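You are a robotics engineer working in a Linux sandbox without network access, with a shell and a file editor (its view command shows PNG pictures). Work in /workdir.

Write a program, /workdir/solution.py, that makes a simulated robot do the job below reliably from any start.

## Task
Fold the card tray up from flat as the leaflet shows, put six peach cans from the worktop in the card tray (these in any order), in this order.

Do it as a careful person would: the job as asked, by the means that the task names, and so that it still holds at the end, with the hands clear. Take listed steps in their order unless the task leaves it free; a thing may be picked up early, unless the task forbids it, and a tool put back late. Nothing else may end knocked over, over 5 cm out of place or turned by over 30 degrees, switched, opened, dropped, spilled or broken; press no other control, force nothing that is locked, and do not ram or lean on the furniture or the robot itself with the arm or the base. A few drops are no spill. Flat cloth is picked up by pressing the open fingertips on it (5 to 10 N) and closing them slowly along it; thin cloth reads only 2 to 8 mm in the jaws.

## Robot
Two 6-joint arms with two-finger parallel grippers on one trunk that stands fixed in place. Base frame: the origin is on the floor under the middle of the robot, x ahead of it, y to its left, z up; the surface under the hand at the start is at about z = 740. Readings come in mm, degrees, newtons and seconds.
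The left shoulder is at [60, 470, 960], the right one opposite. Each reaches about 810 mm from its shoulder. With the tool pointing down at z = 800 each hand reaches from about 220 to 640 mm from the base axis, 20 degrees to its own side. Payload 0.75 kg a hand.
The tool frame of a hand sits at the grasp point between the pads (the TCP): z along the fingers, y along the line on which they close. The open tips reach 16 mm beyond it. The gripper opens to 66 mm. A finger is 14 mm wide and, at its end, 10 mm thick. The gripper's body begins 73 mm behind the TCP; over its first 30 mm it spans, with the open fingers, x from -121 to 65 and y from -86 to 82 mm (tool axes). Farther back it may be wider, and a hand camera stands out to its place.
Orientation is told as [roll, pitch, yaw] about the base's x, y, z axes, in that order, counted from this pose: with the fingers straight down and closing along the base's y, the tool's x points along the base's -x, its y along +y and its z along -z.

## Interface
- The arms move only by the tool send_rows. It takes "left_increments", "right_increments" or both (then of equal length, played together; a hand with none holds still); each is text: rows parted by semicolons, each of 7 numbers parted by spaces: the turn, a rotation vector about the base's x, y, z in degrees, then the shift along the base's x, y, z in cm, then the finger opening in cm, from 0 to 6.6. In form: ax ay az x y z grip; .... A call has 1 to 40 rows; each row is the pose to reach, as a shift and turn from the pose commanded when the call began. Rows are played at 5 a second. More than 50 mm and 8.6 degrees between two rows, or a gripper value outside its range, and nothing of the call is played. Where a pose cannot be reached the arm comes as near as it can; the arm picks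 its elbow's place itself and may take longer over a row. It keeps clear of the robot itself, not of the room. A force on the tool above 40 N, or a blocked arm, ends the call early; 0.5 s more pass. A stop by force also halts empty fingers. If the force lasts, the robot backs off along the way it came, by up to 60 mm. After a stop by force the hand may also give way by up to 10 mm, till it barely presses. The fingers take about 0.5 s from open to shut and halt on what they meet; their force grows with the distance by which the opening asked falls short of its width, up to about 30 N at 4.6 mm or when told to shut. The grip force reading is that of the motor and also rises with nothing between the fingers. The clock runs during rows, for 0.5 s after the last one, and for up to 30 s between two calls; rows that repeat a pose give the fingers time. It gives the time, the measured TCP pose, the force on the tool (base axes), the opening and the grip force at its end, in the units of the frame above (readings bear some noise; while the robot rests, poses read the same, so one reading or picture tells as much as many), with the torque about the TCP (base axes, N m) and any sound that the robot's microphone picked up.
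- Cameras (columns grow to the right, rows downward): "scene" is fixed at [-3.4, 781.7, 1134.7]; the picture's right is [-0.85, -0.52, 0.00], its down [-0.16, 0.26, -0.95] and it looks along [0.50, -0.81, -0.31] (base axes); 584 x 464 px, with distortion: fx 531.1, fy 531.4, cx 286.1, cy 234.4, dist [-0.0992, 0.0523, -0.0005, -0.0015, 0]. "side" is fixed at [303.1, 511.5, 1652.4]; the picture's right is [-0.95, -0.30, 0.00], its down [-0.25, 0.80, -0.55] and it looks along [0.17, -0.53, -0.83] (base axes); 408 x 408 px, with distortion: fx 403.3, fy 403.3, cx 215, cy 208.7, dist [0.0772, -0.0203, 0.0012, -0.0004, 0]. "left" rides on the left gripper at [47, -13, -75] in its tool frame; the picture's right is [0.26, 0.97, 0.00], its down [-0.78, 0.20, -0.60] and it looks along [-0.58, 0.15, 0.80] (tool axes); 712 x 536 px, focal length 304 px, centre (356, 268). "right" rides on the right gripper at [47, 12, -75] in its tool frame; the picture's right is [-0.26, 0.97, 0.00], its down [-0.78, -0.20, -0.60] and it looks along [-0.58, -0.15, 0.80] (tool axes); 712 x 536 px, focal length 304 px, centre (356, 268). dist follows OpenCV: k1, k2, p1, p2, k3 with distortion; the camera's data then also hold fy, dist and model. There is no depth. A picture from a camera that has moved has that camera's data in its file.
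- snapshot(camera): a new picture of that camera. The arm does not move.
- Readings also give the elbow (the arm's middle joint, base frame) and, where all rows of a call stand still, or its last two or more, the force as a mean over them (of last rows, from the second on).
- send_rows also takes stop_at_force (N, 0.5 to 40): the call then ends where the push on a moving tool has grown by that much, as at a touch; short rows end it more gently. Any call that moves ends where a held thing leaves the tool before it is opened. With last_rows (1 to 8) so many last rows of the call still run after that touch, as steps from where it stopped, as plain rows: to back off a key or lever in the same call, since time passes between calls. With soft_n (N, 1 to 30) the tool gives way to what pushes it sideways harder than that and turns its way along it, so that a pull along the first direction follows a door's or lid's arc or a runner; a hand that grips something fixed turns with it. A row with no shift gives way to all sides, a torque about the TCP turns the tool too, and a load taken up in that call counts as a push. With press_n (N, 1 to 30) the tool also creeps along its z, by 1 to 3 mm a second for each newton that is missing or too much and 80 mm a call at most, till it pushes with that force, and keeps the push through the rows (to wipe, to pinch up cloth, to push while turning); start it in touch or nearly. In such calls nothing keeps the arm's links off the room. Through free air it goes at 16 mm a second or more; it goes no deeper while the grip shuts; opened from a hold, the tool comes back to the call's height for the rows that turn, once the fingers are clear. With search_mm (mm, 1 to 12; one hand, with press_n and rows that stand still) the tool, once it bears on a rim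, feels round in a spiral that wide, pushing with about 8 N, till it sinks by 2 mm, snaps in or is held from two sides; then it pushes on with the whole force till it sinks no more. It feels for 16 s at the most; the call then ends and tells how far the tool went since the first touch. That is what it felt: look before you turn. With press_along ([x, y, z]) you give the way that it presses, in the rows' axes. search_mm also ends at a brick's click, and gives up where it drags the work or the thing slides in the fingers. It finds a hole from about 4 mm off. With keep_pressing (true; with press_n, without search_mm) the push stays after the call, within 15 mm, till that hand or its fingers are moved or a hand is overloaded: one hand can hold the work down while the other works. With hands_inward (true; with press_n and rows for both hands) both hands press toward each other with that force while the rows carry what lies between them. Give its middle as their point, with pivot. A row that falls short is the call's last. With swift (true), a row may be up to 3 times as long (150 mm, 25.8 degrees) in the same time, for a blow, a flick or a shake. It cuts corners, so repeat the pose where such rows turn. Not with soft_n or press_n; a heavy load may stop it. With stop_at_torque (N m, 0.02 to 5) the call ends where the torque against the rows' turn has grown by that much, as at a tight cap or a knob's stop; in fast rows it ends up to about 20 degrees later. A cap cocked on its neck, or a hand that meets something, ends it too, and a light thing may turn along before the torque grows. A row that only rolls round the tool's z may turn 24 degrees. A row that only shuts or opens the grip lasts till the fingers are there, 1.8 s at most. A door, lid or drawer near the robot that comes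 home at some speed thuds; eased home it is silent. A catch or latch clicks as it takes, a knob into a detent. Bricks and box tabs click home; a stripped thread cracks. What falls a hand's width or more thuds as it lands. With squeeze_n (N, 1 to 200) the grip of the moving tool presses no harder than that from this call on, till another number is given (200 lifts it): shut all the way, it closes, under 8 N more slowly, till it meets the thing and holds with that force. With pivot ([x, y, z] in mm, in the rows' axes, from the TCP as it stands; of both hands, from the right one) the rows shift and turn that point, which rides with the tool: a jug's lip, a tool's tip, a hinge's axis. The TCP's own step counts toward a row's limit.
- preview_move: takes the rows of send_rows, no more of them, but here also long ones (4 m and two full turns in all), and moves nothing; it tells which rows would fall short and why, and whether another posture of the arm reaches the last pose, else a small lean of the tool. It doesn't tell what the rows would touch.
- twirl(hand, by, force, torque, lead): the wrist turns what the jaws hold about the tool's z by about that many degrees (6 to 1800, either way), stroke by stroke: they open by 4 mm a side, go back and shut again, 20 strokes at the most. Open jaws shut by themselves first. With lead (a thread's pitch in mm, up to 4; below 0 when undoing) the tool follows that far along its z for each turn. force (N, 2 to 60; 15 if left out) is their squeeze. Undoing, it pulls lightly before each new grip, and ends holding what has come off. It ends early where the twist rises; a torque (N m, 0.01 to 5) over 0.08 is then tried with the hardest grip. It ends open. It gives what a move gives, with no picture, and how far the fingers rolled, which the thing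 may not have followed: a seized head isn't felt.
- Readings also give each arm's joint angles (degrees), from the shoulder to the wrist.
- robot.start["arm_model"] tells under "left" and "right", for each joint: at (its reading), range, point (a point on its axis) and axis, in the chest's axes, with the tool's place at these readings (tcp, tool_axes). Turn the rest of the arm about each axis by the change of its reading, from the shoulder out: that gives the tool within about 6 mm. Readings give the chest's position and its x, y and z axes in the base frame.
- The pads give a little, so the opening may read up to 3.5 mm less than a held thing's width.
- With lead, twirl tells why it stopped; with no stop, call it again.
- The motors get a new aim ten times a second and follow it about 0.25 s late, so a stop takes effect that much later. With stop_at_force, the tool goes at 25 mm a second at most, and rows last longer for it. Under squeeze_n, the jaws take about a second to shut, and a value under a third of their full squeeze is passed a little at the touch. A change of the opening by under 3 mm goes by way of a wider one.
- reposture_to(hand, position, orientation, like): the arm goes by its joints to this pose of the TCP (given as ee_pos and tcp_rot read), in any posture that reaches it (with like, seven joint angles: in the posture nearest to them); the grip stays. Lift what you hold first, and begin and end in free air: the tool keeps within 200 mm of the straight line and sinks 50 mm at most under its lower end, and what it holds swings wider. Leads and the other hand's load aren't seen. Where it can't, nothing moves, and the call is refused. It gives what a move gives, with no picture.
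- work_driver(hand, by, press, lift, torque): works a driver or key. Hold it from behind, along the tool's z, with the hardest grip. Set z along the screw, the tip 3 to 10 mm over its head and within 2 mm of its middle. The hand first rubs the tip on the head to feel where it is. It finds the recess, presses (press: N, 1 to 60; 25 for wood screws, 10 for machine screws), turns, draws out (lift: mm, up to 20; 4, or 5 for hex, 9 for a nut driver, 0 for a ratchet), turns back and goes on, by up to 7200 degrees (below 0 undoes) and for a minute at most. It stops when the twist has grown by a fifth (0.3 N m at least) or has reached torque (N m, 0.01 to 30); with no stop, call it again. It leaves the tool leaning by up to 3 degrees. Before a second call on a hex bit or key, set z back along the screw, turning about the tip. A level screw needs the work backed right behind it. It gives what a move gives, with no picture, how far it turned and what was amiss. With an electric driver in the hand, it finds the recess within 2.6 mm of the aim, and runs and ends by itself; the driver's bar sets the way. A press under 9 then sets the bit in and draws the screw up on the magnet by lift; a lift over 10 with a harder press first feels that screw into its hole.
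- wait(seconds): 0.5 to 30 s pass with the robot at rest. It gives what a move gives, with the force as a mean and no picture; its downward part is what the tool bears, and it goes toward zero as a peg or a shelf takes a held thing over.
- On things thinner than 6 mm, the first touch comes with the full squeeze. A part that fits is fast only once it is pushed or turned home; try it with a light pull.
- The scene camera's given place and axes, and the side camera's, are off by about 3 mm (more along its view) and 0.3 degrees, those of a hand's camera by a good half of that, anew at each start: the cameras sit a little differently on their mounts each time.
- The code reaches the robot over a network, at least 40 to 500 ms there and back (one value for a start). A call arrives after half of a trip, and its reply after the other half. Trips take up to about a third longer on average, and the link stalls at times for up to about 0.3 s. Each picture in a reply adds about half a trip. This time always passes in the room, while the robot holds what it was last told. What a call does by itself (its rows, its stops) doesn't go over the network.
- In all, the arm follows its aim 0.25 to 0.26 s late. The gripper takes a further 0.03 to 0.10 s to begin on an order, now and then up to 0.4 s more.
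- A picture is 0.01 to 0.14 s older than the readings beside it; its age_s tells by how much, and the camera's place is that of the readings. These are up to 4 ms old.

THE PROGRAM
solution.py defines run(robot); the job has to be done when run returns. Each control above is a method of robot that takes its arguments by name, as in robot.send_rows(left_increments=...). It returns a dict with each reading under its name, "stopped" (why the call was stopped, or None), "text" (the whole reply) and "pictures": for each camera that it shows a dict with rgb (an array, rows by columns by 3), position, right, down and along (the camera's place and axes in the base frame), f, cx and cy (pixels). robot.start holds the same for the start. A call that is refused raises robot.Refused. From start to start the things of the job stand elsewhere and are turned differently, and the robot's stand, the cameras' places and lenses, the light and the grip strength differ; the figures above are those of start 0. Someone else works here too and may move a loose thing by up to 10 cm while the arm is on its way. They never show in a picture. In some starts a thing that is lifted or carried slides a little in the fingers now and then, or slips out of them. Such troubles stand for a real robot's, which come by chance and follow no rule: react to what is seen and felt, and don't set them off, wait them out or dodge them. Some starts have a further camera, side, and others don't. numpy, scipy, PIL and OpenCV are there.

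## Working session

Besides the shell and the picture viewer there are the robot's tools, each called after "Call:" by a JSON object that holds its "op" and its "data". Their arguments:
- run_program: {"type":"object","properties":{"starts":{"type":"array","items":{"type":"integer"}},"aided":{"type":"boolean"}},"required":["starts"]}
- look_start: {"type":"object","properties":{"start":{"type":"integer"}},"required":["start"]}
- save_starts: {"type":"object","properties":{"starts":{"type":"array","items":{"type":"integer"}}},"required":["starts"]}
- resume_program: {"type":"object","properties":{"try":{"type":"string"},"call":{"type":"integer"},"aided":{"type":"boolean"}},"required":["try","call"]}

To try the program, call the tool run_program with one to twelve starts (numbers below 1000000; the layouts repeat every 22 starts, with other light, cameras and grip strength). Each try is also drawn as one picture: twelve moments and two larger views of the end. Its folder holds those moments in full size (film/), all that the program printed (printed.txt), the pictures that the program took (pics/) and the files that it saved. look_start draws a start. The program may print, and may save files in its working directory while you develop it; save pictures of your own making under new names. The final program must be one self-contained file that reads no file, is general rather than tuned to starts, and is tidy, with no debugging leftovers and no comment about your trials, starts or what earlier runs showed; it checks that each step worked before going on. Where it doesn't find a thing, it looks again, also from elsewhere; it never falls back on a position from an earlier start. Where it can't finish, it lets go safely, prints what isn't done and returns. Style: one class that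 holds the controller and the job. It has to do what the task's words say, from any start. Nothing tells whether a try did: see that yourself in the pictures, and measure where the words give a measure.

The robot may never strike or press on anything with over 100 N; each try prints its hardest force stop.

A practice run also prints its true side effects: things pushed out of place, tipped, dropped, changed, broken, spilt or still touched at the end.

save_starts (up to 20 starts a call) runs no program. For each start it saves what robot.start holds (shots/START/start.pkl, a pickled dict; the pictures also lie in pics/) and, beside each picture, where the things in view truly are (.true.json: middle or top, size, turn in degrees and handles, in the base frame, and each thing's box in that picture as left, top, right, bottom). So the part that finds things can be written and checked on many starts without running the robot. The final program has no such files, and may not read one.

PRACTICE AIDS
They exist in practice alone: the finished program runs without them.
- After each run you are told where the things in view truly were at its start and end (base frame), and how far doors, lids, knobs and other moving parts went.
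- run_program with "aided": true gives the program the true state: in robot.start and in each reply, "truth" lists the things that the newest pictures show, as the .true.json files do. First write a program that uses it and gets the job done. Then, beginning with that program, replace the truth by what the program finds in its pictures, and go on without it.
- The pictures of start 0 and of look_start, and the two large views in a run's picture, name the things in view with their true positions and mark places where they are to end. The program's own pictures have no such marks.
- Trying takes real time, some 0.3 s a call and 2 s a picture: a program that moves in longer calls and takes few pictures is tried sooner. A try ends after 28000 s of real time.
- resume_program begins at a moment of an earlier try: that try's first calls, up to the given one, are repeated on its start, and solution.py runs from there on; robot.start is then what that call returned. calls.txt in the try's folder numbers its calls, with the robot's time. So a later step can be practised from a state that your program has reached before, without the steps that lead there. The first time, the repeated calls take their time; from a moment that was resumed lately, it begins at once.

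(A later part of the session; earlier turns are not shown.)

```bash
cd /workdir; cat src/d_fold.py
```

```text
    # ------------------------------------------------------------------ handling the card

    def spot(self, tip, axes, grip, finger=(0, 0, 0), push=(0, 0, 0), gap=None):
        """The row that brings a fingertip to tip, all in the tray's frame; the height is that of its lowest corner.

        finger points to the finger that is meant, else it is the middle; gap is the opening that card between the
        fingers will leave.
        """
        offset = np.sign(np.round(axes[:, 1] @ finger, 6)) * (grip if gap is None else gap) / 2
        corner = TIP_HALF_WIDTH * abs(axes[2, 0]) + TIP_THICKNESS * abs(axes[2, 1])
        p = np.asarray(tip, float) + [0, 0, corner] - axes @ (TIP + [0, offset, 0])
        return Row(self.on_tray(*p), self.tray_axes() @ axes, grip, self.tray_axes() @ push)

    def nudged(self, row, offset):
        return row._replace(p=row.p + self.tray_axes() @ offset)

    def pressing(self, place, axes, grip, force, finger=(0, 0, 0)):
        """Stops that set fingertips down on the card and press."""
        return [self.spot((*place, CARD + up), axes, grip, finger, (0, 0, -push))
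                for up, push in ((4, 0), (-0.5, 4), (-0.5, force))]

    def approach(self, goals):
        """Bring hands over their work, and look from there whether the card is still in its place."""
        before = self.x[PLACE].copy()
        self.go(goals)
        if not self.locate(*goals) or np.any(np.abs(self.x[PLACE] - before) > [12, 12, 5]):
            raise Interrupted("the tray has moved")

    def end_pinch(self, *hands):
        """Loosen the fingers and ease the push together, for a finger that is dragged over the card moves it."""
        loose = {h: self.aim[h]._replace(grip=min(self.opening(h) + 4, 66)) for h in hands}
        self.follow({h: [row._replace(push=row.push / 4), raised(row, 4), raised(row, 30)._replace(grip=66)]
                     for h, row in loose.items()}, squeeze_n=200)

    # ------------------------------------------------------------------ making room

    def best_place(self, s=0):
        """Where the card should lie: on the table, in easy reach, and with the cans clear of it and of the hands.

        s names the end that is to be worked on. Returns the place, its worth, and the worth of the present one.
        Points of the table are complex numbers here.
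        """
        places = np.array([self.x[PLACE], *product(range(378, 460, 6), range(-120, 121, 5), range(-15, 16, 5))])
        middles, spins = places[:, 0] + 1j * places[:, 1], np.exp(1j * np.radians(places[:, 2]))
        cans = (np.array([can[0] + 1j * can[1] for can in self.cans]) - middles[:, None]) / spins[:, None]

        def room(points, radius):
            return np.abs(cans[..., None] - points).min((1, 2), initial=999) - radius - CAN_RADIUS

        def room_for_end(end):
            return np.minimum(room([end * 271j], 23), room([-42 + end * 205j], 32))

        rim = place_edges(place_panels(self.x))[0][EDGE_FACE > 0][::4]
        worth = np.minimum(room((rim - self.on_tray(0, 0, 0)) @ self.tray_axes() @ [1, 1j, 0], 0), 14)
        if s:
            worth = np.minimum(worth, room_for_end(s))
        elif min(self.angle("ear", k, end) for k, end in product((1, -1), (1, -1))) < 60:
            worth = np.minimum(worth, room([x + y for x in (115, -115) for y in (170j, -170j)], 35))
            worth += 0.15 * np.clip(np.maximum(room_for_end(1), room_for_end(-1)) - 14, -40, 0)
        stretch = np.max([np.abs(middles + spins * (108 + 160j * SIDE[h]) - shoulder(h) @ [1, 1j, 0]) for h in SIDE], 0)
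        worth -= 0.5 * np.maximum(stretch - (565 if self.angle("wall", 1) < 70 else 585), 0)
        worth -= np.maximum(self.table_edge + 82 - places[:, 0], 0) * (2 if self.angle("wall", -1) < 70 else 0.7)
        worth -= 0.3 * np.maximum(396 - places[:, 0], 0)
        worth -= (places[:, 2] / 5) ** 2 + 0.02 * np.abs(middles - middles[0])
        return places[worth.argmax()], worth.max(), worth[0]

    def way_to(self, row, goal):
        """The stops of a hand that goes along with the tray to another place."""
        stops = []
        for x, y, yaw in np.linspace(self.x[PLACE], goal, 9)[1:]:
            spin = turn("z", yaw - self.x[TRAY + 5])
            p = [x, y, self.x[TRAY + 2]] + spin @ (row.p - self.on_tray(0, 0, 0))
            stops.append(row._replace(p=p, axes=spin @ row.axes))
        return stops

    def drag_pressed(self, places, goal):
        """Press on the base at these places, one for each hand named, and move the card; it lags the fingers."""
        def touching(hand, height, force=0):
            axes = turn("z", -SIDE[hand] * 50 - self.x[TRAY + 5]) @ turn("y", -25) @ TOOL_DOWN
            return self.spot((*places[hand], height), axes, 0, push=(0, 0, -force))

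        self.approach({h: touching(h, 70)._replace(grip=40) if h in places else self.overview(h, 170) for h in SIDE})
        self.follow({h: [touching(h, CARD + 4), touching(h, CARD - 0.5, 4), touching(h, CARD - 0.5, 9)]
                     for h in places}, 10)
        ways = {h: self.way_to(touching(h, CARD - 0.5, 9), goal + 0.25 * (goal - self.x[PLACE])) for h in places}
        self.follow({h: [row._replace(push=row.push + 2 * unit(way[-1].p - way[0].p)) for row in way]
                     for h, way in ways.items()}, 6)
        self.note_state('dragged')
        self.follow({h: [way[-1]._replace(push=way[-1].push * t) for t in np.linspace(1, 0, 5)] + [raised(way[-1], 70)]
                     for h, way in ways.items()}, 10)
        self.believe(PLACE, goal, [8, 8, 5])

    def drag_flat(self, goal):
        """Slide the flat blank with one hand, then turn it with both at the corners from which the arms pull."""
        if np.linalg.norm(goal[:2] - self.x[TRAY:TRAY + 2]) > 10:
            s = 1 if goal[1] + self.x[TRAY + 1] > 0 else -1
            self.drag_pressed({HAND[s]: (-30, s * 30)}, np.append(goal[:2], self.x[TRAY + 5]))
        spin = goal[2] - self.x[TRAY + 5]
        if abs(spin) > 4:
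            corners = {h: (s * np.sign(spin) * 66, s * 100) for h, s in SIDE.items()}
            self.drag_pressed(corners, self.x[PLACE] + [0, 0, spin])

    def drag_by_wall(self, goal, k):
        """Take a standing wall between the fingers and move the tray to a place."""
        hand = HAND[1 if goal[1] + self.x[TRAY + 1] > 0 else -1]

        def astride(height, grip):
            return self.spot((k * WALL_X, SIDE[hand] * 40, height), stance(hand, 30, 0, 90), grip)

        self.approach({hand: astride(85, 40)})
        self.follow({hand: [astride(26, 40)]}, 10, hold=1)
        self.follow({hand: [astride(26, 0)]}, hold=6, squeeze_n=12)
        way = self.way_to(astride(27, 0), goal)
        self.follow({hand: way}, hold=1)
        self.note_state('dragged')
        opened = way[-1]._replace(grip=40)
        self.follow({hand: [opened] * 4 + [raised(opened, 60)]}, 12, squeeze_n=200)
        self.believe(PLACE, goal, [6, 6, 3])
        self.believe([FOLD["wall", k]], 89, 2)

    # ------------------------------------------------------------------ folding

    def square_wall(self, k):
        """Pinch a wall that leans inward, for its ears would jam on the end flaps."""
        self.drag_by_wall(self.x[PLACE], k)

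    def crack_wall(self, k):
        """Pinch a long wall between its edge and the base with both hands, and bend it up till it keeps some set."""
        inward, start = (-k, 0, 0), max(self.angle("wall", k), 0)
        place = {h: (k * 67.5, s * 92) for h, s in SIDE.items()}
        level = {h: stance(h, 20, k * 2.2, 90) for h in SIDE}

        def pinch(angle):
            return {h: [self.spot((*place[h], CARD - 0.5), stance(h, 20, -k * angle, 90), 50, inward, (0, 0, -13),
                                  60 - angle / 12)] for h in SIDE}

        self.approach({h: self.spot((*place[h], 35), level[h], 66, inward) for h in SIDE})
        self.follow({h: self.pressing(place[h], level[h], 66, 13, inward) for h in SIDE}, 5)
        if any(self.tool(h)[0][2] < self.aim[h].p[2] - 8 for h in SIDE):
            self.table_edge = max(self.table_edge, self.x[TRAY] - 65)
            raise Interrupted("the card tips over the table's edge")
        self.follow(pinch(-2.2), hold=9, squeeze_n=9)
        self.note_state('shut')
        rest = start
        for angle in (13, 20):
            self.follow(pinch(angle), swing=2)
            self.note_state('pinch')
            if max(map(self.opening, SIDE)) < 52:
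                break
            self.call("wait", seconds=10)
            rest = 0.75 * (start + 1.2 * angle + 2) - 9
        self.end_pinch(*SIDE)
        self.expect({("wall", k): (rest, 5)})

    def raise_wall(self, k, hand):
        """Push a long wall far over, so that it springs back to upright; the other hand holds the base down."""
        s, other, outward = SIDE[hand], HAND[-SIDE[hand]], (k, 0, 0)
        axes, holding = stance(hand, 33, k * 8, 90), stance(other, 35, 0, 90)
        y = s * (55 if k > 0 else 18)
        place = (-k * 18, y - s * 38)
        self.approach({hand: self.spot((k * 138, y, 70), axes, 66, outward),
                       other: self.spot((*place, 70), holding, 66)})
        start = self.angle("wall", k)
        far = (144 if k > 0 else 148) + (min(86 - start, 6) if start > 70 else 0)

        def on_arc(angle, load=1.0):
            cos, sin = np.cos(np.radians(angle)), np.sin(np.radians(angle))
            radial, normal = np.array([k * cos, 0, sin]), np.array([-k * sin, 0, cos])
            edge = [k * WALL_X, y, CARD / 2] - CARD / 2 * normal + (WALL_EDGE - WALL_X) * radial
            tip = edge - 11 * (radial if angle > 90 else np.array([0, 0, 1]))
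            bending = np.interp(angle - start, [0, 15], [0, np.interp(angle, [30, 90, 130, 150], [5.5, 7, 8, 10])])
            force = bending * normal - np.interp(angle, [30, 80], [5, 0]) * radial
            force[1] -= s * np.interp(angle, [0, 90], [1, 2])
            return self.spot(tip, axes, np.interp(angle, [40, 90], [66, 40]), outward, load * force)

        beside = self.nudged(on_arc(start, 0), [k * 9, 0, 0])
        self.follow({other: self.pressing(place, holding, 34, 14), hand: [raised(beside, 25), beside]})
        braced = self.aim[other]._replace(push=self.tray_axes() @ [min(4 * k, 0), 0, -14])
        self.follow({other: [braced], hand: [on_arc(start)]}, hold=3)
        self.note_state('braced')
        for low, high in pairwise([start, *(a for a in (50, 90, 130) if a > start + 5), far]):
            self.follow({hand: [on_arc(a) for a in np.linspace(low, high, 6)]})
            self.note_state(f'{high:.0f}')
        self.call("wait", seconds=30)
        self.note_state('held')
        back = [on_arc(a, load) for a, load in ((140, 0.7), (120, 0.4), (100, 0.1), (78, 0))]
        self.follow({hand: back + [self.spot((k * 105, y, 62), axes, 50, outward)]}, 12)
        self.expect({("wall", k): (88, 6), ("ear", k, 1): (-22, 12), ("ear", k, -1): (-22, 12)})

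    def turn_ears(self, s):
        """Turn in the ears of one end, far enough to spring back to square; the other hand holds the base down.

        Each ear is checked from low and from across the tray, for from above it is too thin to be seen.
        """
        hand, other = HAND[s], HAND[-s]
        holding, place = stance(other, 30, 0, 90), (0, -s * 35)

        def on_arc(k, angle, load=1.0):
            cos, sin = np.cos(np.radians(angle)), np.sin(np.radians(angle))
            wall = turn("y", -k * self.angle("wall", k))
            along, normal = wall @ [0, s * cos, sin], wall @ [0, -s * sin, cos]
            tip = [k * WALL_X, s * EAR_Y, CARD / 2] + wall @ [k * 28, 0, 0] + 45 * along - 12 * normal
            force = np.interp(angle, [0, 20, 150], [0, 1.2, 2]) * normal
            axes = stance(hand, np.interp(angle, [70, 130], [7, 15]), np.interp(angle, [-60, 20], [-10, 0]) * (k > 0))
            return self.spot(tip, axes, 0, push=load * force)

        self.approach({hand: self.spot((0, s * 150, 110), stance(hand, 15), 66),
                       other: self.spot((*place, 75), holding, 66)})
        self.follow({other: self.pressing(place, holding, 66, 14)}, 12)
        for k in (k for k in (1, -1) if self.angle("ear", k, s) < 60):
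            start = self.angle("ear", k, s)
            self.go({hand: on_arc(k, start - 18)})
            self.follow({hand: [on_arc(k, a) for a in np.linspace(start, 145, 14)]}, 12)
            self.note_state('ear')
            self.call("wait", seconds=5)
            self.follow({hand: [on_arc(k, a, 0) for a in np.linspace(135, 70, 5)]}, 15)
            self.expect({("ear", k, s): (85, 8), ("wall", k): (self.angle("wall", k) - 1, 3)})
            self.approach({hand: self.spot((-k * 25, s * 150, 85), stance(hand, 10, 0, 90), 0)})

    def crack_end(self, s):
        """Pinch an end flap between its edge and its outer wall, and bend it up till it keeps some set.

        A light squeeze breaks the top crease before the inner one, which the roll needs.
        """
        hand, inward, place = HAND[s], (0, -s, 0), (0, s * 161)

        def pinch(angle):
            return self.spot((*place, CARD - 0.5), stance(hand, -angle), 48, inward, (0, 0, -11), 61 - angle / 12)

        self.approach({hand: self.spot((*place, 40), stance(hand, 2.4), 66, inward)})
        self.follow({hand: self.pressing(place, stance(hand, 2.4), 66, 11, inward)}, 5)
        self.follow({hand: [pinch(-2.4)]}, hold=12, squeeze_n=6.5)
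        self.note_state('shut')
        for angle in (18, 26):
            self.follow({hand: [pinch(angle)]}, swing=2)
            self.note_state('pinch')
            if self.opening(hand) < 50:
                break
        else:
            self.call("wait", seconds=10)
            self.follow({hand: [pinch(15)]})
            self.cracked.add(s)
            self.believe([FOLD["top", s]], 7, 3)
        self.end_pinch(hand)
        self.expect()

    def hold_for_end(self, s, row):
        """Bring a hand to its work at an end, and hold the base down with the other."""
        other, place = HAND[-s], (0, -s * 40)
        holding = stance(other, 20, 0, 30)
        self.approach({HAND[s]: row, other: self.spot((*place, 75), holding, 30)})
        self.follow({other: self.pressing(place, holding, 0, 12)}, 10)

    def raise_end(self, s):
        """Lift an end flap by its edge and push it upright; it springs back halfway."""
        hand, outward = HAND[s], (0, s, 0)
        self.hold_for_end(s, self.spot((0, s * 230, 60), stance(hand, 6), 66, outward))
        start, top, inner = self.end_angles(s)

        def on_arc(angle, load=1.0):
            bent = np.interp(angle - start, [0, 13], [0, 9])
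            edge, along, into = on_flap(s, angle, top + bent, inner + 0.7 * bent, INNER_EDGE - INNER_Y)
            force = np.interp(angle - start, [0, 13, 90], [0, 1.8, 2.6]) * into
            force -= np.interp(angle, [15, 60], [4, 0]) * along
            axes, grip = stance(hand, np.interp(angle, [10, 60], [6, 28])), np.interp(angle, [30, 70], [66, 40])
            return self.spot((0, edge[1], max(edge[2] - 12, 0.5)), axes, grip, outward, load * force)

        self.follow({hand: [self.nudged(on_arc(start, 0), [0, s * 6, 1.5])]})
        self.cracked.discard(s)
        for low, high in pairwise([start, *np.linspace(start, 90, 4)]):
            self.follow({hand: [on_arc(a) for a in np.linspace(low, high, 6)]})
            self.note_state(f'{high:.0f}')
        self.call("wait", seconds=15)
        back = [on_arc(a, load) for a, load in ((80, 0.6), (60, 0.2), (40, 0))]
        self.follow({hand: back + [raised(back[-1], 40)]}, 12)
        self.expect_end(s, (51, 12, 1), (6, 5, 2))

    def roll_end(self, s):
        """Roll an end's inner wall over the ears and down, till it lies between the fingers with the outer one.

        An end that has sprung open is too far bent to be pushed upright by its inner wall; its outer one is shoved.
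        """
        hand, other = HAND[s], HAND[-s]

        def rolling(upright, roll, force, off=0.0):
            bent = min(roll - np.interp(force, [0, 4], [0, 12]) - self.angle("inner", s), 92)
            tip, _, into = on_flap(s, upright, bent, roll - bent, 38)
            tip = tip - off * into + [0, s * np.interp(upright + roll, [150, 190], [TIP_THICKNESS + 2, 0]), 0]
            axes = stance(hand, np.interp(upright + roll, [90, 150, 200, 250], [28, 15, 8, 2]))
            span = END_Y + CARD / 2 - s * tip[1] + np.interp(roll, [80, 100, 125], [14, 8, 0])
            grip = np.interp(upright + roll, [120, 160], [0, 1]) * np.clip(span / axes[1, 1], 0, 66)
            return self.spot(tip, axes, grip, (0, -s, 0), force * into * (roll < 140))

        def shoving(upright, force):
            cos, sin = np.cos(np.radians(upright)), np.sin(np.radians(upright))
            axes = stance(hand, np.interp(upright, [50, 90], [36, 25]))
            tip = (0, s * (END_Y + 40 * cos + CARD / 2), 40 * sin - CARD)
            return self.spot(tip, axes, 44, (0, s, 0), (0, -s * force * sin, force * cos))

        self.hold_for_end(s, self.spot((0, s * 190, 125), stance(hand, 20), 66))
        outer, top, inner = self.end_angles(s)
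        if top + inner < 70:
            self.go({hand: rolling(outer, top + inner, 0, 14)}, 135)
            self.follow({hand: [rolling(outer + (90 - outer) * t, top + inner + 25 * t, 4 * t)
                                for t in np.linspace(0, 1, 5)]})
            first_rolls = [roll for roll in (50, 65, 80, 90, 100) if roll > top + inner + 28]
        else:
            beside = self.nudged(shoving(outer, 0), [0, s * 8, 0])
            self.go({hand: self.nudged(beside, [0, s * 30, 42])}, 120)
            self.follow({hand: [beside] + [shoving(a, 4) for a in np.linspace(outer, 90, 7)]})
            first_rolls = []
        self.note_state('up')
        for rolls in filter(None, (first_rolls, (115, 130), (145, 160, 170, 180))):
            self.follow({hand: [rolling(90, roll, 5) for roll in rolls]})
            self.note_state(rolls[-1])
        self.expect_end(s, (90, 90, 60), (5, 5, 20))
        self.clicks = self.seatings[s] = 0
        self.go({other: self.overview(other)}, 110)
        self.stroke_end(s, 38)

    def astride(self, s, height, grip, gap=10, force=0):
        """The row that has a finger on either side of a rolled end."""
        return self.spot((0, s * 113, height), stance(HAND[s]), grip, (0, s, 0), (0, 0, -force), gap)

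    def stroke_end(self, s, thickness):
        """Squeeze a rolled end and slide the fingers slowly down it, till they have drawn its tabs into their slots.

        Only a low squeeze brings the tabs up to the slots, but a second stroke from higher up draws them for longer.
        """
        hand = HAND[s]
        for height, grip, gap in ((12, 38, thickness), (20, 24, 10)):
            self.follow({hand: [self.astride(s, z, grip, gap) for z in (20, height)]}, 4, hold=3)
            self.note_state('astride')
            self.follow({hand: [self.astride(s, height, 0, 14)]}, 4, hold=3)
            self.note_state('squeezed')
            self.follow({hand: [self.aim[hand]]}, hold=4, squeeze_n=16)
            self.play({hand: [self.astride(s, z, 0, force=min(0.7 * i, 9.9))
                              for i, z in enumerate(np.linspace(height, 1, 38))]})
            self.note_state('lock')
            self.follow({hand: [self.astride(s, 6, 0)]}, 4, hold=1)
            self.follow({hand: [self.astride(s, 6, 24)]}, hold=2, squeeze_n=200)
            if self.clicks >= 2:
                break
        self.follow({hand: [self.astride(s, 6, 66)] * 3 + [self.astride(s, 80, 66, -4)]}, 12)
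        self.note_state('off')
        self.stroked.add(s)
        self.expect_end(s, (90, 85, 95), (3, 5, 5))

    def stroke_again(self, s):
        """Stroke an end that is shut, but whose tabs were not heard to click."""
        self.approach({HAND[s]: self.astride(s, 70, 66)})
        self.stroke_end(s, 10)

    def seat_end(self, s):
        """Press on the top of a shut end: this squares it, and drives its tabs home."""
        hand = HAND[s]

        def on_top(height, force=0):
            return self.spot((0, s * 107, height), stance(hand, twist=90), 40, push=(0, 0, -force))

        self.approach({hand: on_top(75)._replace(grip=66)})
        self.follow({hand: [on_top(66), on_top(56, 5), on_top(56, 14)]}, 4, hold=3)
        self.note_state('seated')
        self.follow({hand: [on_top(90)]})
        self.stroked.discard(s)
        self.seatings[s] += 1
        self.expect_end(s, (90, 90, 90), (2, 3, 3))
```

```bash
cd /workdir; cat src/e_pack.py src/f_job.py
```

```text
    # ------------------------------------------------------------------ packing the cans

    def has_can(self, hand):
        return self.taken is not None and self.aim[hand].grip < 20 and self.opening(hand) > 40

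    def hand_for(self, point):
        return HAND[1 if point[1] > self.x[TRAY + 1] else -1]

    def free_slots(self, cans):
        return [slot for slot in SLOTS if all(np.linalg.norm((self.on_tray(*slot, 0) - c)[:2]) > 50 for c in cans)]

    def ease(self, hand, row, others, height=CARRY_HEIGHT):
        """How well a hand can come down from a height to a row beside other cans and, outside it, the tray."""
        if not self.in_tray(row.p):
            corner = np.array([WALL_X, END_Y]) - CAN_RADIUS
            rim = product(np.linspace(-corner[0], corner[0], 5), np.linspace(-corner[1], corner[1], 7))
            others = others + [self.on_tray(x, y, 56 - CAN_HEIGHT) for x, y in rim]
        comfort = min(self.comfort(hand, raised(row, up)) for up in (0, height))
        return min(gap_to_cans(row, others), 1.5 * comfort, 12 + 0.1 * comfort)

    def plan_packing(self, can):
        """The easiest way to take a can to a free slot: worth, hand, slot, headings to pick and to put, and lean."""
        others, hand = [c for c in self.cans if c is not can], self.hand_for(can)
        free, s = self.free_slots(others), SIDE[hand]
        if not free:
            return None
        slot = min(free, key=lambda slot: (slot[1] != 0, -s * slot[1], -slot[0]))

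        def best(foot, lean, heading, changes):
            return max((self.ease(hand, round_can(foot, heading + d, lean), others) - 0.02 * abs(d), heading + d)
                       for d in changes)

        plans = []
        for lean in (0, 10, 20, 30, 40, 50):
            pick = best(can, lean, bearing(hand, can), range(-80, 81, 10))
            put = best(self.on_tray(*slot, CARD), lean, self.x[TRAY + 5] - s * 48, s * np.array([0, -8, 8, 96, -84]))
            plans.append((min(pick[0], put[0]) - 0.03 * lean, hand, slot, pick[1], put[1], lean))
        return max(plans)

    def pick_up(self, hand, row):
        """Close the fingers round a can and lift it. They have little room, so what the arm lags is made up first."""
        self.follow({hand: [raised(row, 45)]}, 10, hold=1)
        lag = (row.p - self.tool(hand)[0]) @ row.axes[:, 1]
        aside = np.sign(lag) * np.clip(abs(lag) - 1.5, 0, 4) * row.axes[:, 1]
        self.follow({hand: [row._replace(p=row.p + aside + [0, 0, up]) for up in (45, 0)]}, 10, hold=1)
        self.note(f'side {lag:.1f} then {(row.p - self.tool(hand)[0]) @ row.axes[:, 1]:.1f}')
        self.taken = row._replace(grip=0)
        self.follow({hand: [self.taken]}, hold=3, squeeze_n=200)
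        self.note_state('grip')
        if not self.has_can(hand):
            raise Interrupted("the fingers missed the can")
        self.carry(hand, self.taken)
        self.note_state('up')

    def carry(self, hand, row):
        """Take a held can to above a row."""
        self.follow({hand: [raised(row, CARRY_HEIGHT)._replace(push=CAN_WEIGHT)]}, 18, 6)
        if not self.has_can(hand):
            raise Interrupted("the can slipped")

    def set_down(self, hand, row):
        """Lower a held can by stages till it stands, and let go; one that stands too early is kept."""
        self.carry(hand, row)
        for up in (72, 36, 18, 9, 0):
            self.follow({hand: [raised(row, up)._replace(push=CAN_WEIGHT * (up > 0))]}, 12, hold=2)
            if self.tool(hand)[0][2] > self.aim[hand].p[2] + 8:
                break
        self.note_state(f'down {up}')
        if up > 20:
            self.carry(hand, row)
            raise Interrupted("something is in the can's way")
        opened = row._replace(p=np.append(row.p[:2], self.tool(hand)[0][2]), grip=63)
        self.follow({hand: [opened] * 4 + [raised(opened, 70)]}, 12)

    def pack_can(self, can):
        """Put a can in a free slot of the tray, the middle ones first."""
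        _, hand, slot, pick, put, lean = self.plan_packing(can)
        self.note(f'plan {hand} {can} {slot} {_:.0f} {pick:.0f} {put:.0f} {lean}')
        other = HAND[-SIDE[hand]]
        self.misses += 1
        self.go({hand: raised(round_can(can, pick, lean), 70), other: self.overview(other, 170)}, 165)
        can = self.find_lid(hand, can, 18)
        self.follow({hand: [raised(round_can(can, pick, lean), 56)]}, 10)
        self.pick_up(hand, round_can(self.find_lid(hand, can, 4), pick, lean))
        yaw = self.x[TRAY + 5]
        self.carry(hand, round_can(self.on_tray(*slot, CARD - 1), put, lean, 0))
        if not self.locate(other):
            raise Interrupted("the tray has moved")
        self.note_state('over')
        self.set_down(hand, round_can(self.on_tray(*slot, CARD - 1), put + self.x[TRAY + 5] - yaw, lean, 0))
        self.expect(shift=1, spin=0.5)
        self.misses = 0

    def stand_up(self, middle):
        """Pick up a can that lies on its side, turn it upright in the air and set it on a bare spot."""
        hand = self.hand_for(middle)
        other = HAND[-SIDE[hand]]
        self.misses = 0
        above = raised(round_can(middle, bearing(hand, middle), 20), 70)
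        self.go({hand: above, other: self.overview(other, 170)}, 165)
        found = self.find_fallen([self.picture(hand)], middle[:2] + square_grid(100, 1.5))
        if found is None:
            raise Interrupted("the can has rolled on")
        middle, heading = found
        axis = turn("z", heading)[:, 0]
        spots = [spot for spot in self.bare_spots if 380 < spot[0] < 600 and 100 < SIDE[hand] * spot[1] < 400]

        def easiest(rows):
            return max(((self.ease(hand, row, self.cans, 170), row) for row in rows), key=lambda plan: plan[0],
                       default=(-99, None))

        plans = []
        for lean in (50, 62, 74):
            pick = easiest(round_can(middle - CAN_HEIGHT / 2 * axis, heading + d, lean - 90, 66, axis)
                           for d in (0, -12, 12))
            put = easiest(round_can(spot, bearing(hand, spot) + d, lean) for spot in spots for d in (-40, 40))
            plans.append((min(pick[0], put[0]), pick[1], put[1]))
        worth, pick, put = max(plans, key=lambda plan: plan[0])
        self.note(f'stand {[round(p[0]) for p in plans]} {put and put.p}')
        if worth < -8:
            raise Interrupted("no hand can get at the fallen can")
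        self.go({hand: raised(pick, 90)}, 165)
        self.pick_up(hand, pick)
        self.go({hand: raised(put, 150)._replace(grip=0)}, 210)
        self.set_down(hand, put._replace(grip=0))

    def put_back(self):
        """Return a can that a hand still holds to where it was taken from."""
        for hand in filter(self.has_can, SIDE):
            self.go({hand: raised(self.taken, CARRY_HEIGHT)}, 190)
            self.set_down(hand, self.taken)

    # ------------------------------------------------------------------ the job

    def viewing(self, hand, x, y, z, lean=0.0, tilt=0.0, twist=0.0):
        """A row for looking: the TCP that far ahead, to the hand's side of the tray, and over the table."""
        p = np.array([x, np.clip(self.x[TRAY + 1], -90, 90) + SIDE[hand] * y, self.x[TRAY + 2] + z])
        return Row(p, stance(hand, lean, tilt, twist), 66, NO_PUSH)

    def overview(self, hand, aside=100):
        """The row from which the fingers hide nothing of the tray."""
        return self.viewing(hand, np.clip(self.x[TRAY], 340, 450) - 40, aside, 300, 30, 0, -10)

    def look_from(self, *view):
        self.go({h: self.viewing(h, *view) for h in SIDE}, 130)
        return [self.picture(hand) for hand in SIDE]

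    def look_for_card(self):
        """Find the card where it should be; failing that anywhere, and from other places. Returns the pictures."""
        for aside, anywhere in ((100, False), (100, True), (220, True), (330, True)):
            self.go({h: self.overview(h, aside) for h in SIDE}, 130)
            if pics := self.locate(*SIDE, anywhere=anywhere):
                return pics
        raise Unfinished("the card is nowhere to be seen")

    def look_for_cans(self, pics):
        """Find all cans; if one is missing or cannot be gripped, look from more places, and for a fallen one."""
        self.fallen = None
        for views in ([(280, 330, 340, 0, 10), (290, 330, 340, 0, -20)],
                      [(400, 240, 320, 0, 0, 20), (450, 380, 320, 0, -10, -20)]):
            pics = pics + [pic for view in views for pic in self.look_from(*view)]
            self.cans = self.find_cans(pics)
            if len(self.cans) == len(SLOTS) and self.misses < 2:
                return
        self.fallen, self.bare_spots = self.find_fallen(pics[1:]), self.find_bare_spots(pics)
        if self.fallen:
            self.cans = [can for can in self.cans if np.linalg.norm((can - self.fallen[0])[:2]) > 45]

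    def set_out(self):
        """Find the blank and the table's edge, and learn from the blank how arms and cameras are off."""
        for hand, s in SIDE.items():
            self.fit_fingers(self.prepare(hand, self.robot.start["pictures"][hand]))
            self.take_up(hand, [290, 260 * s, 1020], [0, 0, 0])
        if not self.locate(anywhere=True):
            self.look_for_card()
        x, pics = np.clip(self.x[TRAY], 380, 450), []
        for view in ((x - 70, 130, 240, 10), (x - 70, 130, 140, 6, 0, 20), (x - 20, 150, 110, 27, 0, 90),
                     (x - 60, 130, 100, 17, -6, -10)):
            for pic in self.look_from(*view):
                self.fit_card(pic)
                pics.append(pic)
        self.table_edge = self.find_table_edge(pics)

    def survey(self):
        """Look at the whole tray from above, and for the cans if they are due or one has moved.

        An end is locked if it is shut after seating and its tabs have clicked; as a click can be missed, also if it
        has stayed shut through a second stroke and seating.
        """
        pics = self.look_for_card()
        for s in {1, -1} - self.locked - self.stroked:
            if self.is_shut(s) and self.seatings[s] >= (1 if self.clicks >= 2 else 2):
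                self.locked.add(s)
                self.believe([i for name, i in FOLD.items() if name[0] == "wall" or name[-1] == s], 89, 0.7)
        moved = any(all(np.linalg.norm(can - old) > 15 for old in self.cans) for can in self.find_cans(pics))
        if len(self.locked) == 2 or moved or not self.cans:
            self.look_for_cans(pics)

    def due_fold(self):
        """The folding step that is due, with its arguments, and the end that needs room for it.

        That end is 0 where the whole card needs room, and None where it is moved only if the step keeps failing.
        """
        for k in (1, -1):
            ears_in = max(self.angle("ear", k, s) for s in (1, -1)) > 60
            if self.angle("wall", k) < 12:
                return (self.crack_wall, k), 0
            if self.angle("wall", k) < (60 if ears_in else 83):
                return (self.raise_wall, k, HAND[k if self.x[TRAY + 1] > 0 else -k]), 0
        ends = [s for s in (1, -1) if s not in self.locked]
        ears = [(k, s) for s in ends for k in (1, -1) if self.angle("ear", k, s) < 60]
        for k, _ in ears:
            if self.angle("wall", k) > 92.5 and self.tries["square_wall"] < 4:
                return (self.square_wall, k), 0
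        if ears:
            return (self.turn_ears, ears[0][1]), 0
        s = max(ends, key=lambda s: (self.angle("outer", s) > 15, s in self.cracked, self.best_place(s)[2]))
        if self.is_shut(s):
            return (self.seat_end if s in self.stroked else self.stroke_again, s), None
        if self.angle("outer", s) > 35:
            return (self.roll_end, s), None
        return (self.raise_end if s in self.cracked or sum(self.end_angles(s)) > 15 else self.crack_end, s), s

    def folding_step(self):
        """The fold that is due, or first a move of the card that makes room for it."""
        step, end = self.due_fold()
        place, worth, now = self.best_place(end or 0)
        self.note(f'place {place} {worth:.0f} {now:.0f} edge {self.table_edge}')
        needless = now > 3 or worth < now + 6 or end is None and self.tries[step[0].__name__] < 4
        if needless or self.drags >= 3:
            self.drags = 0
            return step
        self.drags += 1
        standing = [k for k in (-1, 1) if self.angle("wall", k) > 70]
        return (self.drag_by_wall, place, standing[0]) if standing else (self.drag_flat, place)

    def packing_step(self):
        """The can to handle next, or None when all six stand in the tray."""
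        packed = [can for can in self.cans if self.in_tray(can)]
        waiting = [can for can in self.cans if not self.in_tray(can)]
        if len(packed) == len(SLOTS):
            return None
        if self.fallen and (self.tries["stand_up"] < 3 or not waiting):
            return self.stand_up, self.fallen[0]
        if not waiting:
            raise Interrupted(f"only {len(self.cans)} cans were found")
        if len(packed) + len(self.free_slots(packed)) < len(SLOTS):
            waiting = [max(packed, key=lambda can: min(np.linalg.norm(self.on_tray(*p, CARD) - can) for p in SLOTS))]
        plans = [(min(plan[0], 5), sum(self.hand_for(c) == plan[1] for c in waiting), -can[0], i)
                 for i, can in enumerate(waiting) if (plan := self.plan_packing(can))]
        if not plans:
            raise Unfinished("the cans in the tray leave no room for the next")
        return self.pack_can, waiting[max(plans)[-1]]

    def work(self):
        """Look, do the step that is due, and so on till the job is done."""
        while True:
            try:
                if self.table_edge is None:
                    self.set_out()
                self.put_back()
                self.survey()
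                step = self.folding_step() if len(self.locked) < 2 else self.packing_step()
                if step is None:
                    return
                self.note(f'== {step[0].__name__} {step[1:]}')
                self.count_try(step[0].__name__, "it does not take")
                step[0](*step[1:])
            except Interrupted as why:
                self.note(f'INTERRUPTED {why}')
                self.count_try("recover", why)
                self.recover()
                self.expect(shift=6, spin=3)

    def count_try(self, name, trouble):
        self.tries[name] += 1
        if self.tries[name] > MOST_TRIES:
            raise Unfinished(f"{name} was tried {MOST_TRIES} times: {trouble}")

    def give_up(self, why):
        """Let go safely, take the hands clear and tell what is not done."""
        self.recover()
        with suppress(Interrupted):
            self.put_back()
        if not any(map(self.has_can, SIDE)):
            with suppress(Interrupted):
                self.go({h: self.overview(h, 220) for h in SIDE}, 165)
        missing = len(SLOTS) - sum(bool(self.in_tray(can)) for can in self.cans)
        tray = "folded" if len(self.locked) == 2 else "not fully folded"
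        print(f"Not done ({why}): the tray is {tray}, and {missing} of the cans are not in it.")


def run(robot):
    job = TrayJob(robot)
    try:
        job.work()
    except Unfinished as why:
        job.give_up(why)
    else:
        print("Done: the tray is folded and locked, and the six cans stand in it.")
```

```bash
cd /workdir; cat tools/dev.py; cat exp/full.py; cat tools/lg.sh; tools/lg.sh 068_start148 425 445 400
```

```text
import pickle, os, time, builtins
np.set_printoptions(precision=1, suppress=True, linewidth=200)
def short(name): return name[0][0].upper() + ''.join('+' if s > 0 else '-' for s in name[1:])
def log(*a): builtins.print(*a, file=open('log.txt', 'a'))
I = lambda v: ','.join(f'{a:.0f}' for a in v)
class Dev(TrayJob):
    def __init__(s, robot, state=None):
        s.n = 0; s.truth = {}; s.flip = None; s.fresh = set(); s.shown = {}; s.moved = list(SIDE); s.raw = []; s.cans_true = []
        TrayJob.__init__(s, robot) if not state else None
        if state:
            s.__dict__.update(pickle.load(open(state, 'rb'))); s.robot = robot
            if 'left_ee_pos' in robot.start:
                d = max(np.linalg.norm(np.subtract(robot.start[h + '_ee_pos'], s.reading[h + '_ee_pos'])) for h in SIDE)
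                if d > 2: print('REPLAY DIVERGED', d)
                s.reading = robot.start
            s.aim = {h: Row(*a) for h, a in s.aim.items()}; s.taken = s.taken and Row(*s.taken)
        s.has_side = 'side' in robot.start['pictures'] if not state else s.has_side
        s.take(robot.start)
    def note(s, t): log(s.n, t)
    def tip(s, h):
        p, a = s.tool(h); return s.tray_axes().T @ (p + a @ TIP - s.on_tray(0, 0, 0))
    def take(s, r):
        T = r.get('truth') or []
        if r.get('pictures'): s.fresh = set()
        sg = lambda k: s.flip * (1 if k in ('left', 'back') else -1)
        for t in T:
            if t['name'] == 'card tray':
                s.truth['tray'] = t
                if s.flip is None: s.flip = 1 if t['yaw'] < 0 else -1
        if s.flip is None: return
        for t in T:
            w = t['name'].split()[2:]
            if 'now' in t and t['name'].startswith('card'):
                k = ('wall', sg(w[0])) if len(w) == 2 else ('ear', sg(w[1]), sg(w[0])) if w[2] == 'ear' else ('top' if w[2] == 'top' else w[1], sg(w[0]))
                s.truth[k] = t['now']; s.fresh.add(k)
        if T: s.raw = T; s.cans_true = [t for t in T if t['name'] == 'peach can']
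        s.all_cans = list({tuple(t['centre']): t for t in getattr(s, 'all_cans', []) + (s.cans_true if r.get('pictures') else [])}.values())
    def call(s, control, **a):
        r = TrayJob.call(s, control, **a); s.n += 1; s.take(r)
        odd = [l for l in r['text'].split('\n') if not l.startswith(('time', 'left_', 'right_', 'chest', 'stops so', 'left joints', 'right joints', 'taken'))]
        if odd and control != 'preview_move': log('  !!', s.n, odd)
        return r
    def picture(s, name):
        pic = TrayJob.picture(s, name); d = {k: v for k, v in pic.items() if k not in ('red', 'light', 'colour', 'kind', 'rgb')}
        pickle.dump(dict(pic=d, jpg=cv2.imencode('.png', pic['rgb'])[1], x=s.x.copy(), cov=s.cov.astype(np.float32), mount=s.mount, truth=dict(s.truth), raw=s.raw, fresh=set(s.fresh), flip=s.flip,
                         rd={k: v for k, v in s.reading.items() if k not in ('pictures', 'truth')}), open(f'snap{s.n:03d}_{name}.pkl', 'wb'))
        return pic
    def snap(s, *names):
        for n in names: s.picture(n)
    def save(s, tag=''):
        d = {k: v for k, v in s.__dict__.items() if k != 'robot'}; d['reading'] = {k: v for k, v in s.reading.items() if k != 'pictures'}
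        d['aim'] = {h: tuple(a) for h, a in s.aim.items()}; d['taken'] = s.taken and tuple(s.taken); d.pop('last', 0)
        pickle.dump(d, open(f'state{s.n}.pkl', 'wb')); log('STATE', s.n, tag)
    def true_tray(s):
        t = s.truth.get('tray'); return np.array([*t['centre'], wrap(t['yaw'] + 90 * s.flip)]) if t else np.zeros(4)
    def compare(s, tag=''):
        t = s.true_tray(); e = s.x[[TRAY, TRAY + 1, TRAY + 2, TRAY + 5]]
        log(s.n, tag, 'at', I(e[[0, 1, 3]]), 'err', e - t + [0, 0, 1, 0], ' '.join(f"{short(k)}{s.x[i]:.0f}" + (f"/{s.truth[k]:.0f}" if k in s.fresh else '') for k, i in FOLD.items() if abs(s.x[i]) >= 1.5 or k in s.fresh and abs(s.truth[k]) > 1.5))
    def note_state(s, tag):
        if TRACE: s.snap('side' if s.has_side else 'scene')
        t = s.true_tray(); new = [k for k in FOLD if TRACE and k in s.fresh and abs(s.truth[k] - s.shown.get(k, 0)) >= 1.5]
        s.shown.update({k: s.truth[k] for k in new})
        log('  ', s.n, tag, *[f"{h[0]}({I(s.tip(h))}) lag({I(s.tray_axes().T @ (s.aim[h].p - s.tool(h)[0]))}) F{np.linalg.norm(s.reading[h + '_wrist_force']):.0f} g{s.reading[h + '_grip_width']:.0f}" for h in s.moved],
            *(['|', I(t[[0, 1, 3]]), f"t{s.truth['tray'].get('tilt')}" * bool(s.truth['tray'].get('tilt')), ' '.join(f"{short(k)}{s.truth[k]:.0f}" for k in new)] if TRACE and 'tray' in s.truth else []))
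    def locate(s, *names, **o):
        d = TrayJob.locate(s, *names, **o); s.compare(f'look {bool(d)}'); return d
    def look_for_cans(s, pics):
        TrayJob.look_for_cans(s, pics); T = np.array([t['centre'] for t in s.all_cans] or [[0, 0, 0]])
        log(s.n, 'cans', *[I(c[:2]) + '(' + I((c - T[np.linalg.norm(T - c, axis=1).argmin()])[:2]) + ')' for c in s.cans], *[f"| odd {t['centre']} tilt {t.get('tilt')}" for t in s.all_cans if t.get('tilt')])
    def survey(s):
        s.all_cans = []
        TrayJob.survey(s); s.save()
    def play(s, paths, **o):
        g = s.least_gap(paths); s.moved = list(paths)
        if g < 8: log(f'  ?? {s.n} hand gap {g:.0f}')
        return TrayJob.play(s, paths, **o)
TRACE = True
def guarded(f):
    def run(robot):
        import traceback
        try: f(robot)
        except Exception: log(traceback.format_exc()); print('CRASH')
    return run
def tab_of(b, s):
    o, t, i = [b.truth[p, s] for p in END_PARTS]; w = lambda a: np.array([np.cos(np.radians(a)), np.sin(np.radians(a))])
    p = np.array([113.3, 1.5]) + 53.3 * w(o) + 6.7 * w(o + t) + 54 * w(o + t + i); return f'tab {p[0] - 106.6:.1f}/{3 - p[1]:.2f}'
class X(Dev):
    def note_state(s,tag):
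        Dev.note_state(s,tag)
        if tag in('squeezed','lock','off','seated'):
            e=SIDE[s.moved[0]]
            if ('inner',e) in s.fresh: log('        ',e,tag,tab_of(s,e))
@guarded
def run(robot):
    b=X(robot)
    try: b.work()
    except Unfinished as u: b.give_up(u)
    print(dict(b.tries))
#!/bin/bash
# lg.sh RUN from to : compact log
grep -vE 'STATE|place ' /workdir/runs/$1*/log.txt | awk -v a=$2 -v b=$3 '{n=($1=="!!"||$1=="??")?$2:$1} /tab /{if(on)print; next} {on=(n+0>=a && n+0<=b)} on' | sed -E 's/ +/ /g; s/look True //' | cut -c1-${4:-135}
430 fallen 0.36 345 [ 672. -192.]
430 cans 459,-324(0,-2) 372,297(1,-1) 339,-312(-3,-1) 276,354(4,-1) 246,-294(-1,-3)
430 == pack_can (array([ 246. , -294. , 740.1]),)
430 plan right [ 246. -294. 740.1] (37, 0) 13 -37 47 30
432 lid 0.80 [-2. 1.]
434 lid 0.79 [0. 0.]
 !! 436 ["right hand out of reach, approached as far as the arm can: row 5 (row 5: the arm would meet the robot's body; short by 7.0 mm and 0.0 degrees)"]
436 INTERRUPTED a pose was out of reach
 !! 438 ["right hand out of reach, approached as far as the arm can: row 1 (row 1: the arm would meet the robot's body; short by 8.0 mm and 1.0 degrees)"]
444 at 433,-1,-1 err [ 1.1 -2.3 0.1 0.2] W+88 W-89 E++89 E-+89/90 O+89/89 T+89/89 I+89/91 E+-89 E--89/90 O-90/90 T-89/88 I-89/92
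```

```bash
cd /workdir; tools/lg.sh 068_start149 205 345 170
```

```text
207 at 389,30,-2 err [ 1.1 -0.4 0.2 -0.3] W+85/86 W-85/85 E++85/86 E-+85/85 E+-87/88 E--86
211 at 387,32,-2 err [ 5.4 -3.1 0.1 0.1] W+86 W-85/85 E++85/86 E-+85/85 E+-87/88 E--85/87
211 == crack_end (-1,)
214 at 387,32,-2 err [ 5.3 -2.9 0.1 0.1] W+86/86 W-85/85 E++85 E-+85/85 E+-87/88 E--85/87
 217 shut r(-1,-193,2) lag(1,2,-0) F16 g58 | 382,34,-2 W-85 E--87
 219 pinch r(-1,-191,14) lag(1,2,0) F16 g57 | 382,34,-2 T-12 I-12
 221 pinch r(-0,-189,18) lag(0,1,0) F15 g56 | 382,34,-2 T-19 I-14
228 at 385,36,-2 err [ 2.4 -0.4 -0.9 0.1] W+86 W-85/85 E++85/85 E-+85/85 E+-87/88 E--86/87 T-8/7
228 == drag_by_wall (array([396., 30., 0.]), -1)
231 at 385,36,-2 err [ 2.2 -0.4 -0.9 0.1] W+86/86 W-85/85 E++85/85 E-+85/85 E+-87 E--86/87 T-8
 235 dragged l(-67,32,29) lag(0,1,1) F5 g2 | 394,29,0 t1 W-89
240 at 396,29,-0 err [ 2.2 -0.3 -0.9 -0.3] W+86 W-90/89 E++85/85 E-+85/85 E+-88/88 E--86/87 T-8/7
240 == raise_end (-1,)
244 at 396,29,-0 err [ 2.1 -0.2 -0.9 -0.3] W+86/86 W-90 E++86/85 E-+85/85 E+-88/88 E--86/87 T-8/7
 248 -0 r(-1,-189,4) lag(1,-2,0) F11 g66 | 394,29,0 T-7 I-0
 250 30 r(-0,-163,71) lag(0,-1,0) F6 g66 | 394,30,0 O-25 T-19 I-10
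 252 60 r(-1,-128,109) lag(1,-0,-2) F6 g47 | 394,30,0 O-60 T-15 I-7
 254 90 r(-2,-75,108) lag(2,-0,1) F9 g40 | 394,30,0 O-90 T-18 I-9
260 at 394,31,-0 err [ 2.1 -0.9 0.1 -0.1] W+86 W-90/89 E++86/85 E-+85/85 E+-88/88 E--86/88 O-51/51 T-9/8
260 == roll_end (-1,)
264 at 394,31,-0 err [ 2. -0.7 0.1 -0.1] W+86/86 W-90/89 E++86/85 E-+85/85 E+-88 E--87 O-50/51 T-10/8
 268 up r(-1,-100,94) lag(1,-1,1) F9 g4 | 391,32,0 E+-90 E--90 T-21 I-11
 270 100 r(-2,-98,42) lag(2,2,4) F5 g55 | 391,32,0 O-87 T-96
 272 130 r(-1,-98,28) lag(1,2,2) F7 g39 | 391,32,0 O-88 T-98 I-36
 274 180 r(-0,-104,27) lag(0,-6,-10) F8 g18 | 392,33,0 I-62
 277 astride r(-1,-94,12) lag(1,-0,0) F5 g47 | 393,36,0 O-84 T-33 I-102
 279 squeezed r(0,-106,13) lag(-0,0,-1) F9 g40 | 395,23,0 O-86 T-4 I-131
 -1 squeezed tab -30.9/-23.12
 282 lock r(1,-115,3) lag(-1,7,-2) F24 g9 | 395,26,0 O-90 T-60 I-119
 -1 lock tab 0.4/-1.07
 286 astride r(3,-108,23) lag(-3,0,-3) F5 g24 | 397,25,0 t3 O-89 T-54 I-108
 288 squeezed r(0,-105,21) lag(-0,-1,-1) F6 g9 | 394,36,0 O-90 T-61 I-119
 -1 squeezed tab 0.4/-1.04
 291 lock r(-2,-112,7) lag(2,4,-6) F26 g8 | 392,30,0 
 -1 lock tab 0.4/-0.89
 295 off r(2,-115,82) lag(-2,-0,-2) F3 g66 | 397,34,0 E+-88 E--87 O-52 T-34 I-75
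 -1 off tab -11.1/-65.15
299 at 399,33,0 err [ 2.1 -0.8 0.1 0.1] W+86 W-90/89 E++86/84 E-+85/84 E+-88/88 E--87/87 O-51/52 T-83/34 I-95/75
299 == roll_end (-1,)
303 at 399,34,0 err [2. 0. 0.1 0.1] W+86/86 W-90/89 E++86/84 E-+85/84 E+-88 E--87 O-52/52 T-83/34 I-95/75
 307 up r(0,-94,53) lag(-0,-0,-4) F12 g44 | 397,34,0 E+-90 E--90 O-90
 309 130 r(-0,-101,34) lag(0,4,3) F6 g35 | 397,35,0 O-84 T-42 I-94
 311 180 r(2,-108,28) lag(-2,-2,-9) F9 g10 | 397,36,0 O-90 T-60 I-117
 314 astride r(-0,-93,14) lag(0,-1,-2) F4 g38 | 398,40,0 O-86 T-49 I-98
 316 squeezed r(-1,-107,12) lag(1,1,0) F9 g8 | 397,37,0 E-+84 O-90 T-58 I-121
 -1 squeezed tab 0.4/-1.29
 319 lock r(0,-110,8) lag(-0,2,-7) F25 g8 | 397,34,0 T-62 I-118
 -1 lock tab 0.4/-0.90
 323 astride r(2,-108,22) lag(-2,0,-2) F3 g24 | 400,29,0 t2 O-89 T-56 I-106
 325 squeezed r(1,-107,19) lag(-1,1,1) F6 g8 | 398,37,0 t1 O-90 T-61 I-118
 -1 squeezed tab 0.3/-1.00
 328 lock r(-1,-110,12) lag(1,2,-11) F31 g8 | 396,34,0 
 -1 lock tab 0.3/-0.96
 332 off r(0,-116,81) lag(-0,1,-1) F3 g66 | 398,38,0 E+-88 E--88 O-52 T-34 I-75
 -1 off tab -11.2/-64.97
336 at 401,37,0 err [ 2.5 -1. 0.1 0.4] W+86 W-90/89 E++86/84 E-+85/84 E+-88/88 E--87/88 O-51/52 T-84/34 I-95/75
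336 == roll_end (-1,)
340 at 400,38,0 err [ 2.4 -0.1 0.1 0.4] W+86/86 W-90/89 E++86/84 E-+85/84 E+-88 E--87 O-52/52 T-84/34 I-95/75
 344 up r(0,-94,53) lag(-0,-1,-4) F13 g45 | 398,38,0 E++84 E+-90 E--90 O-90
```

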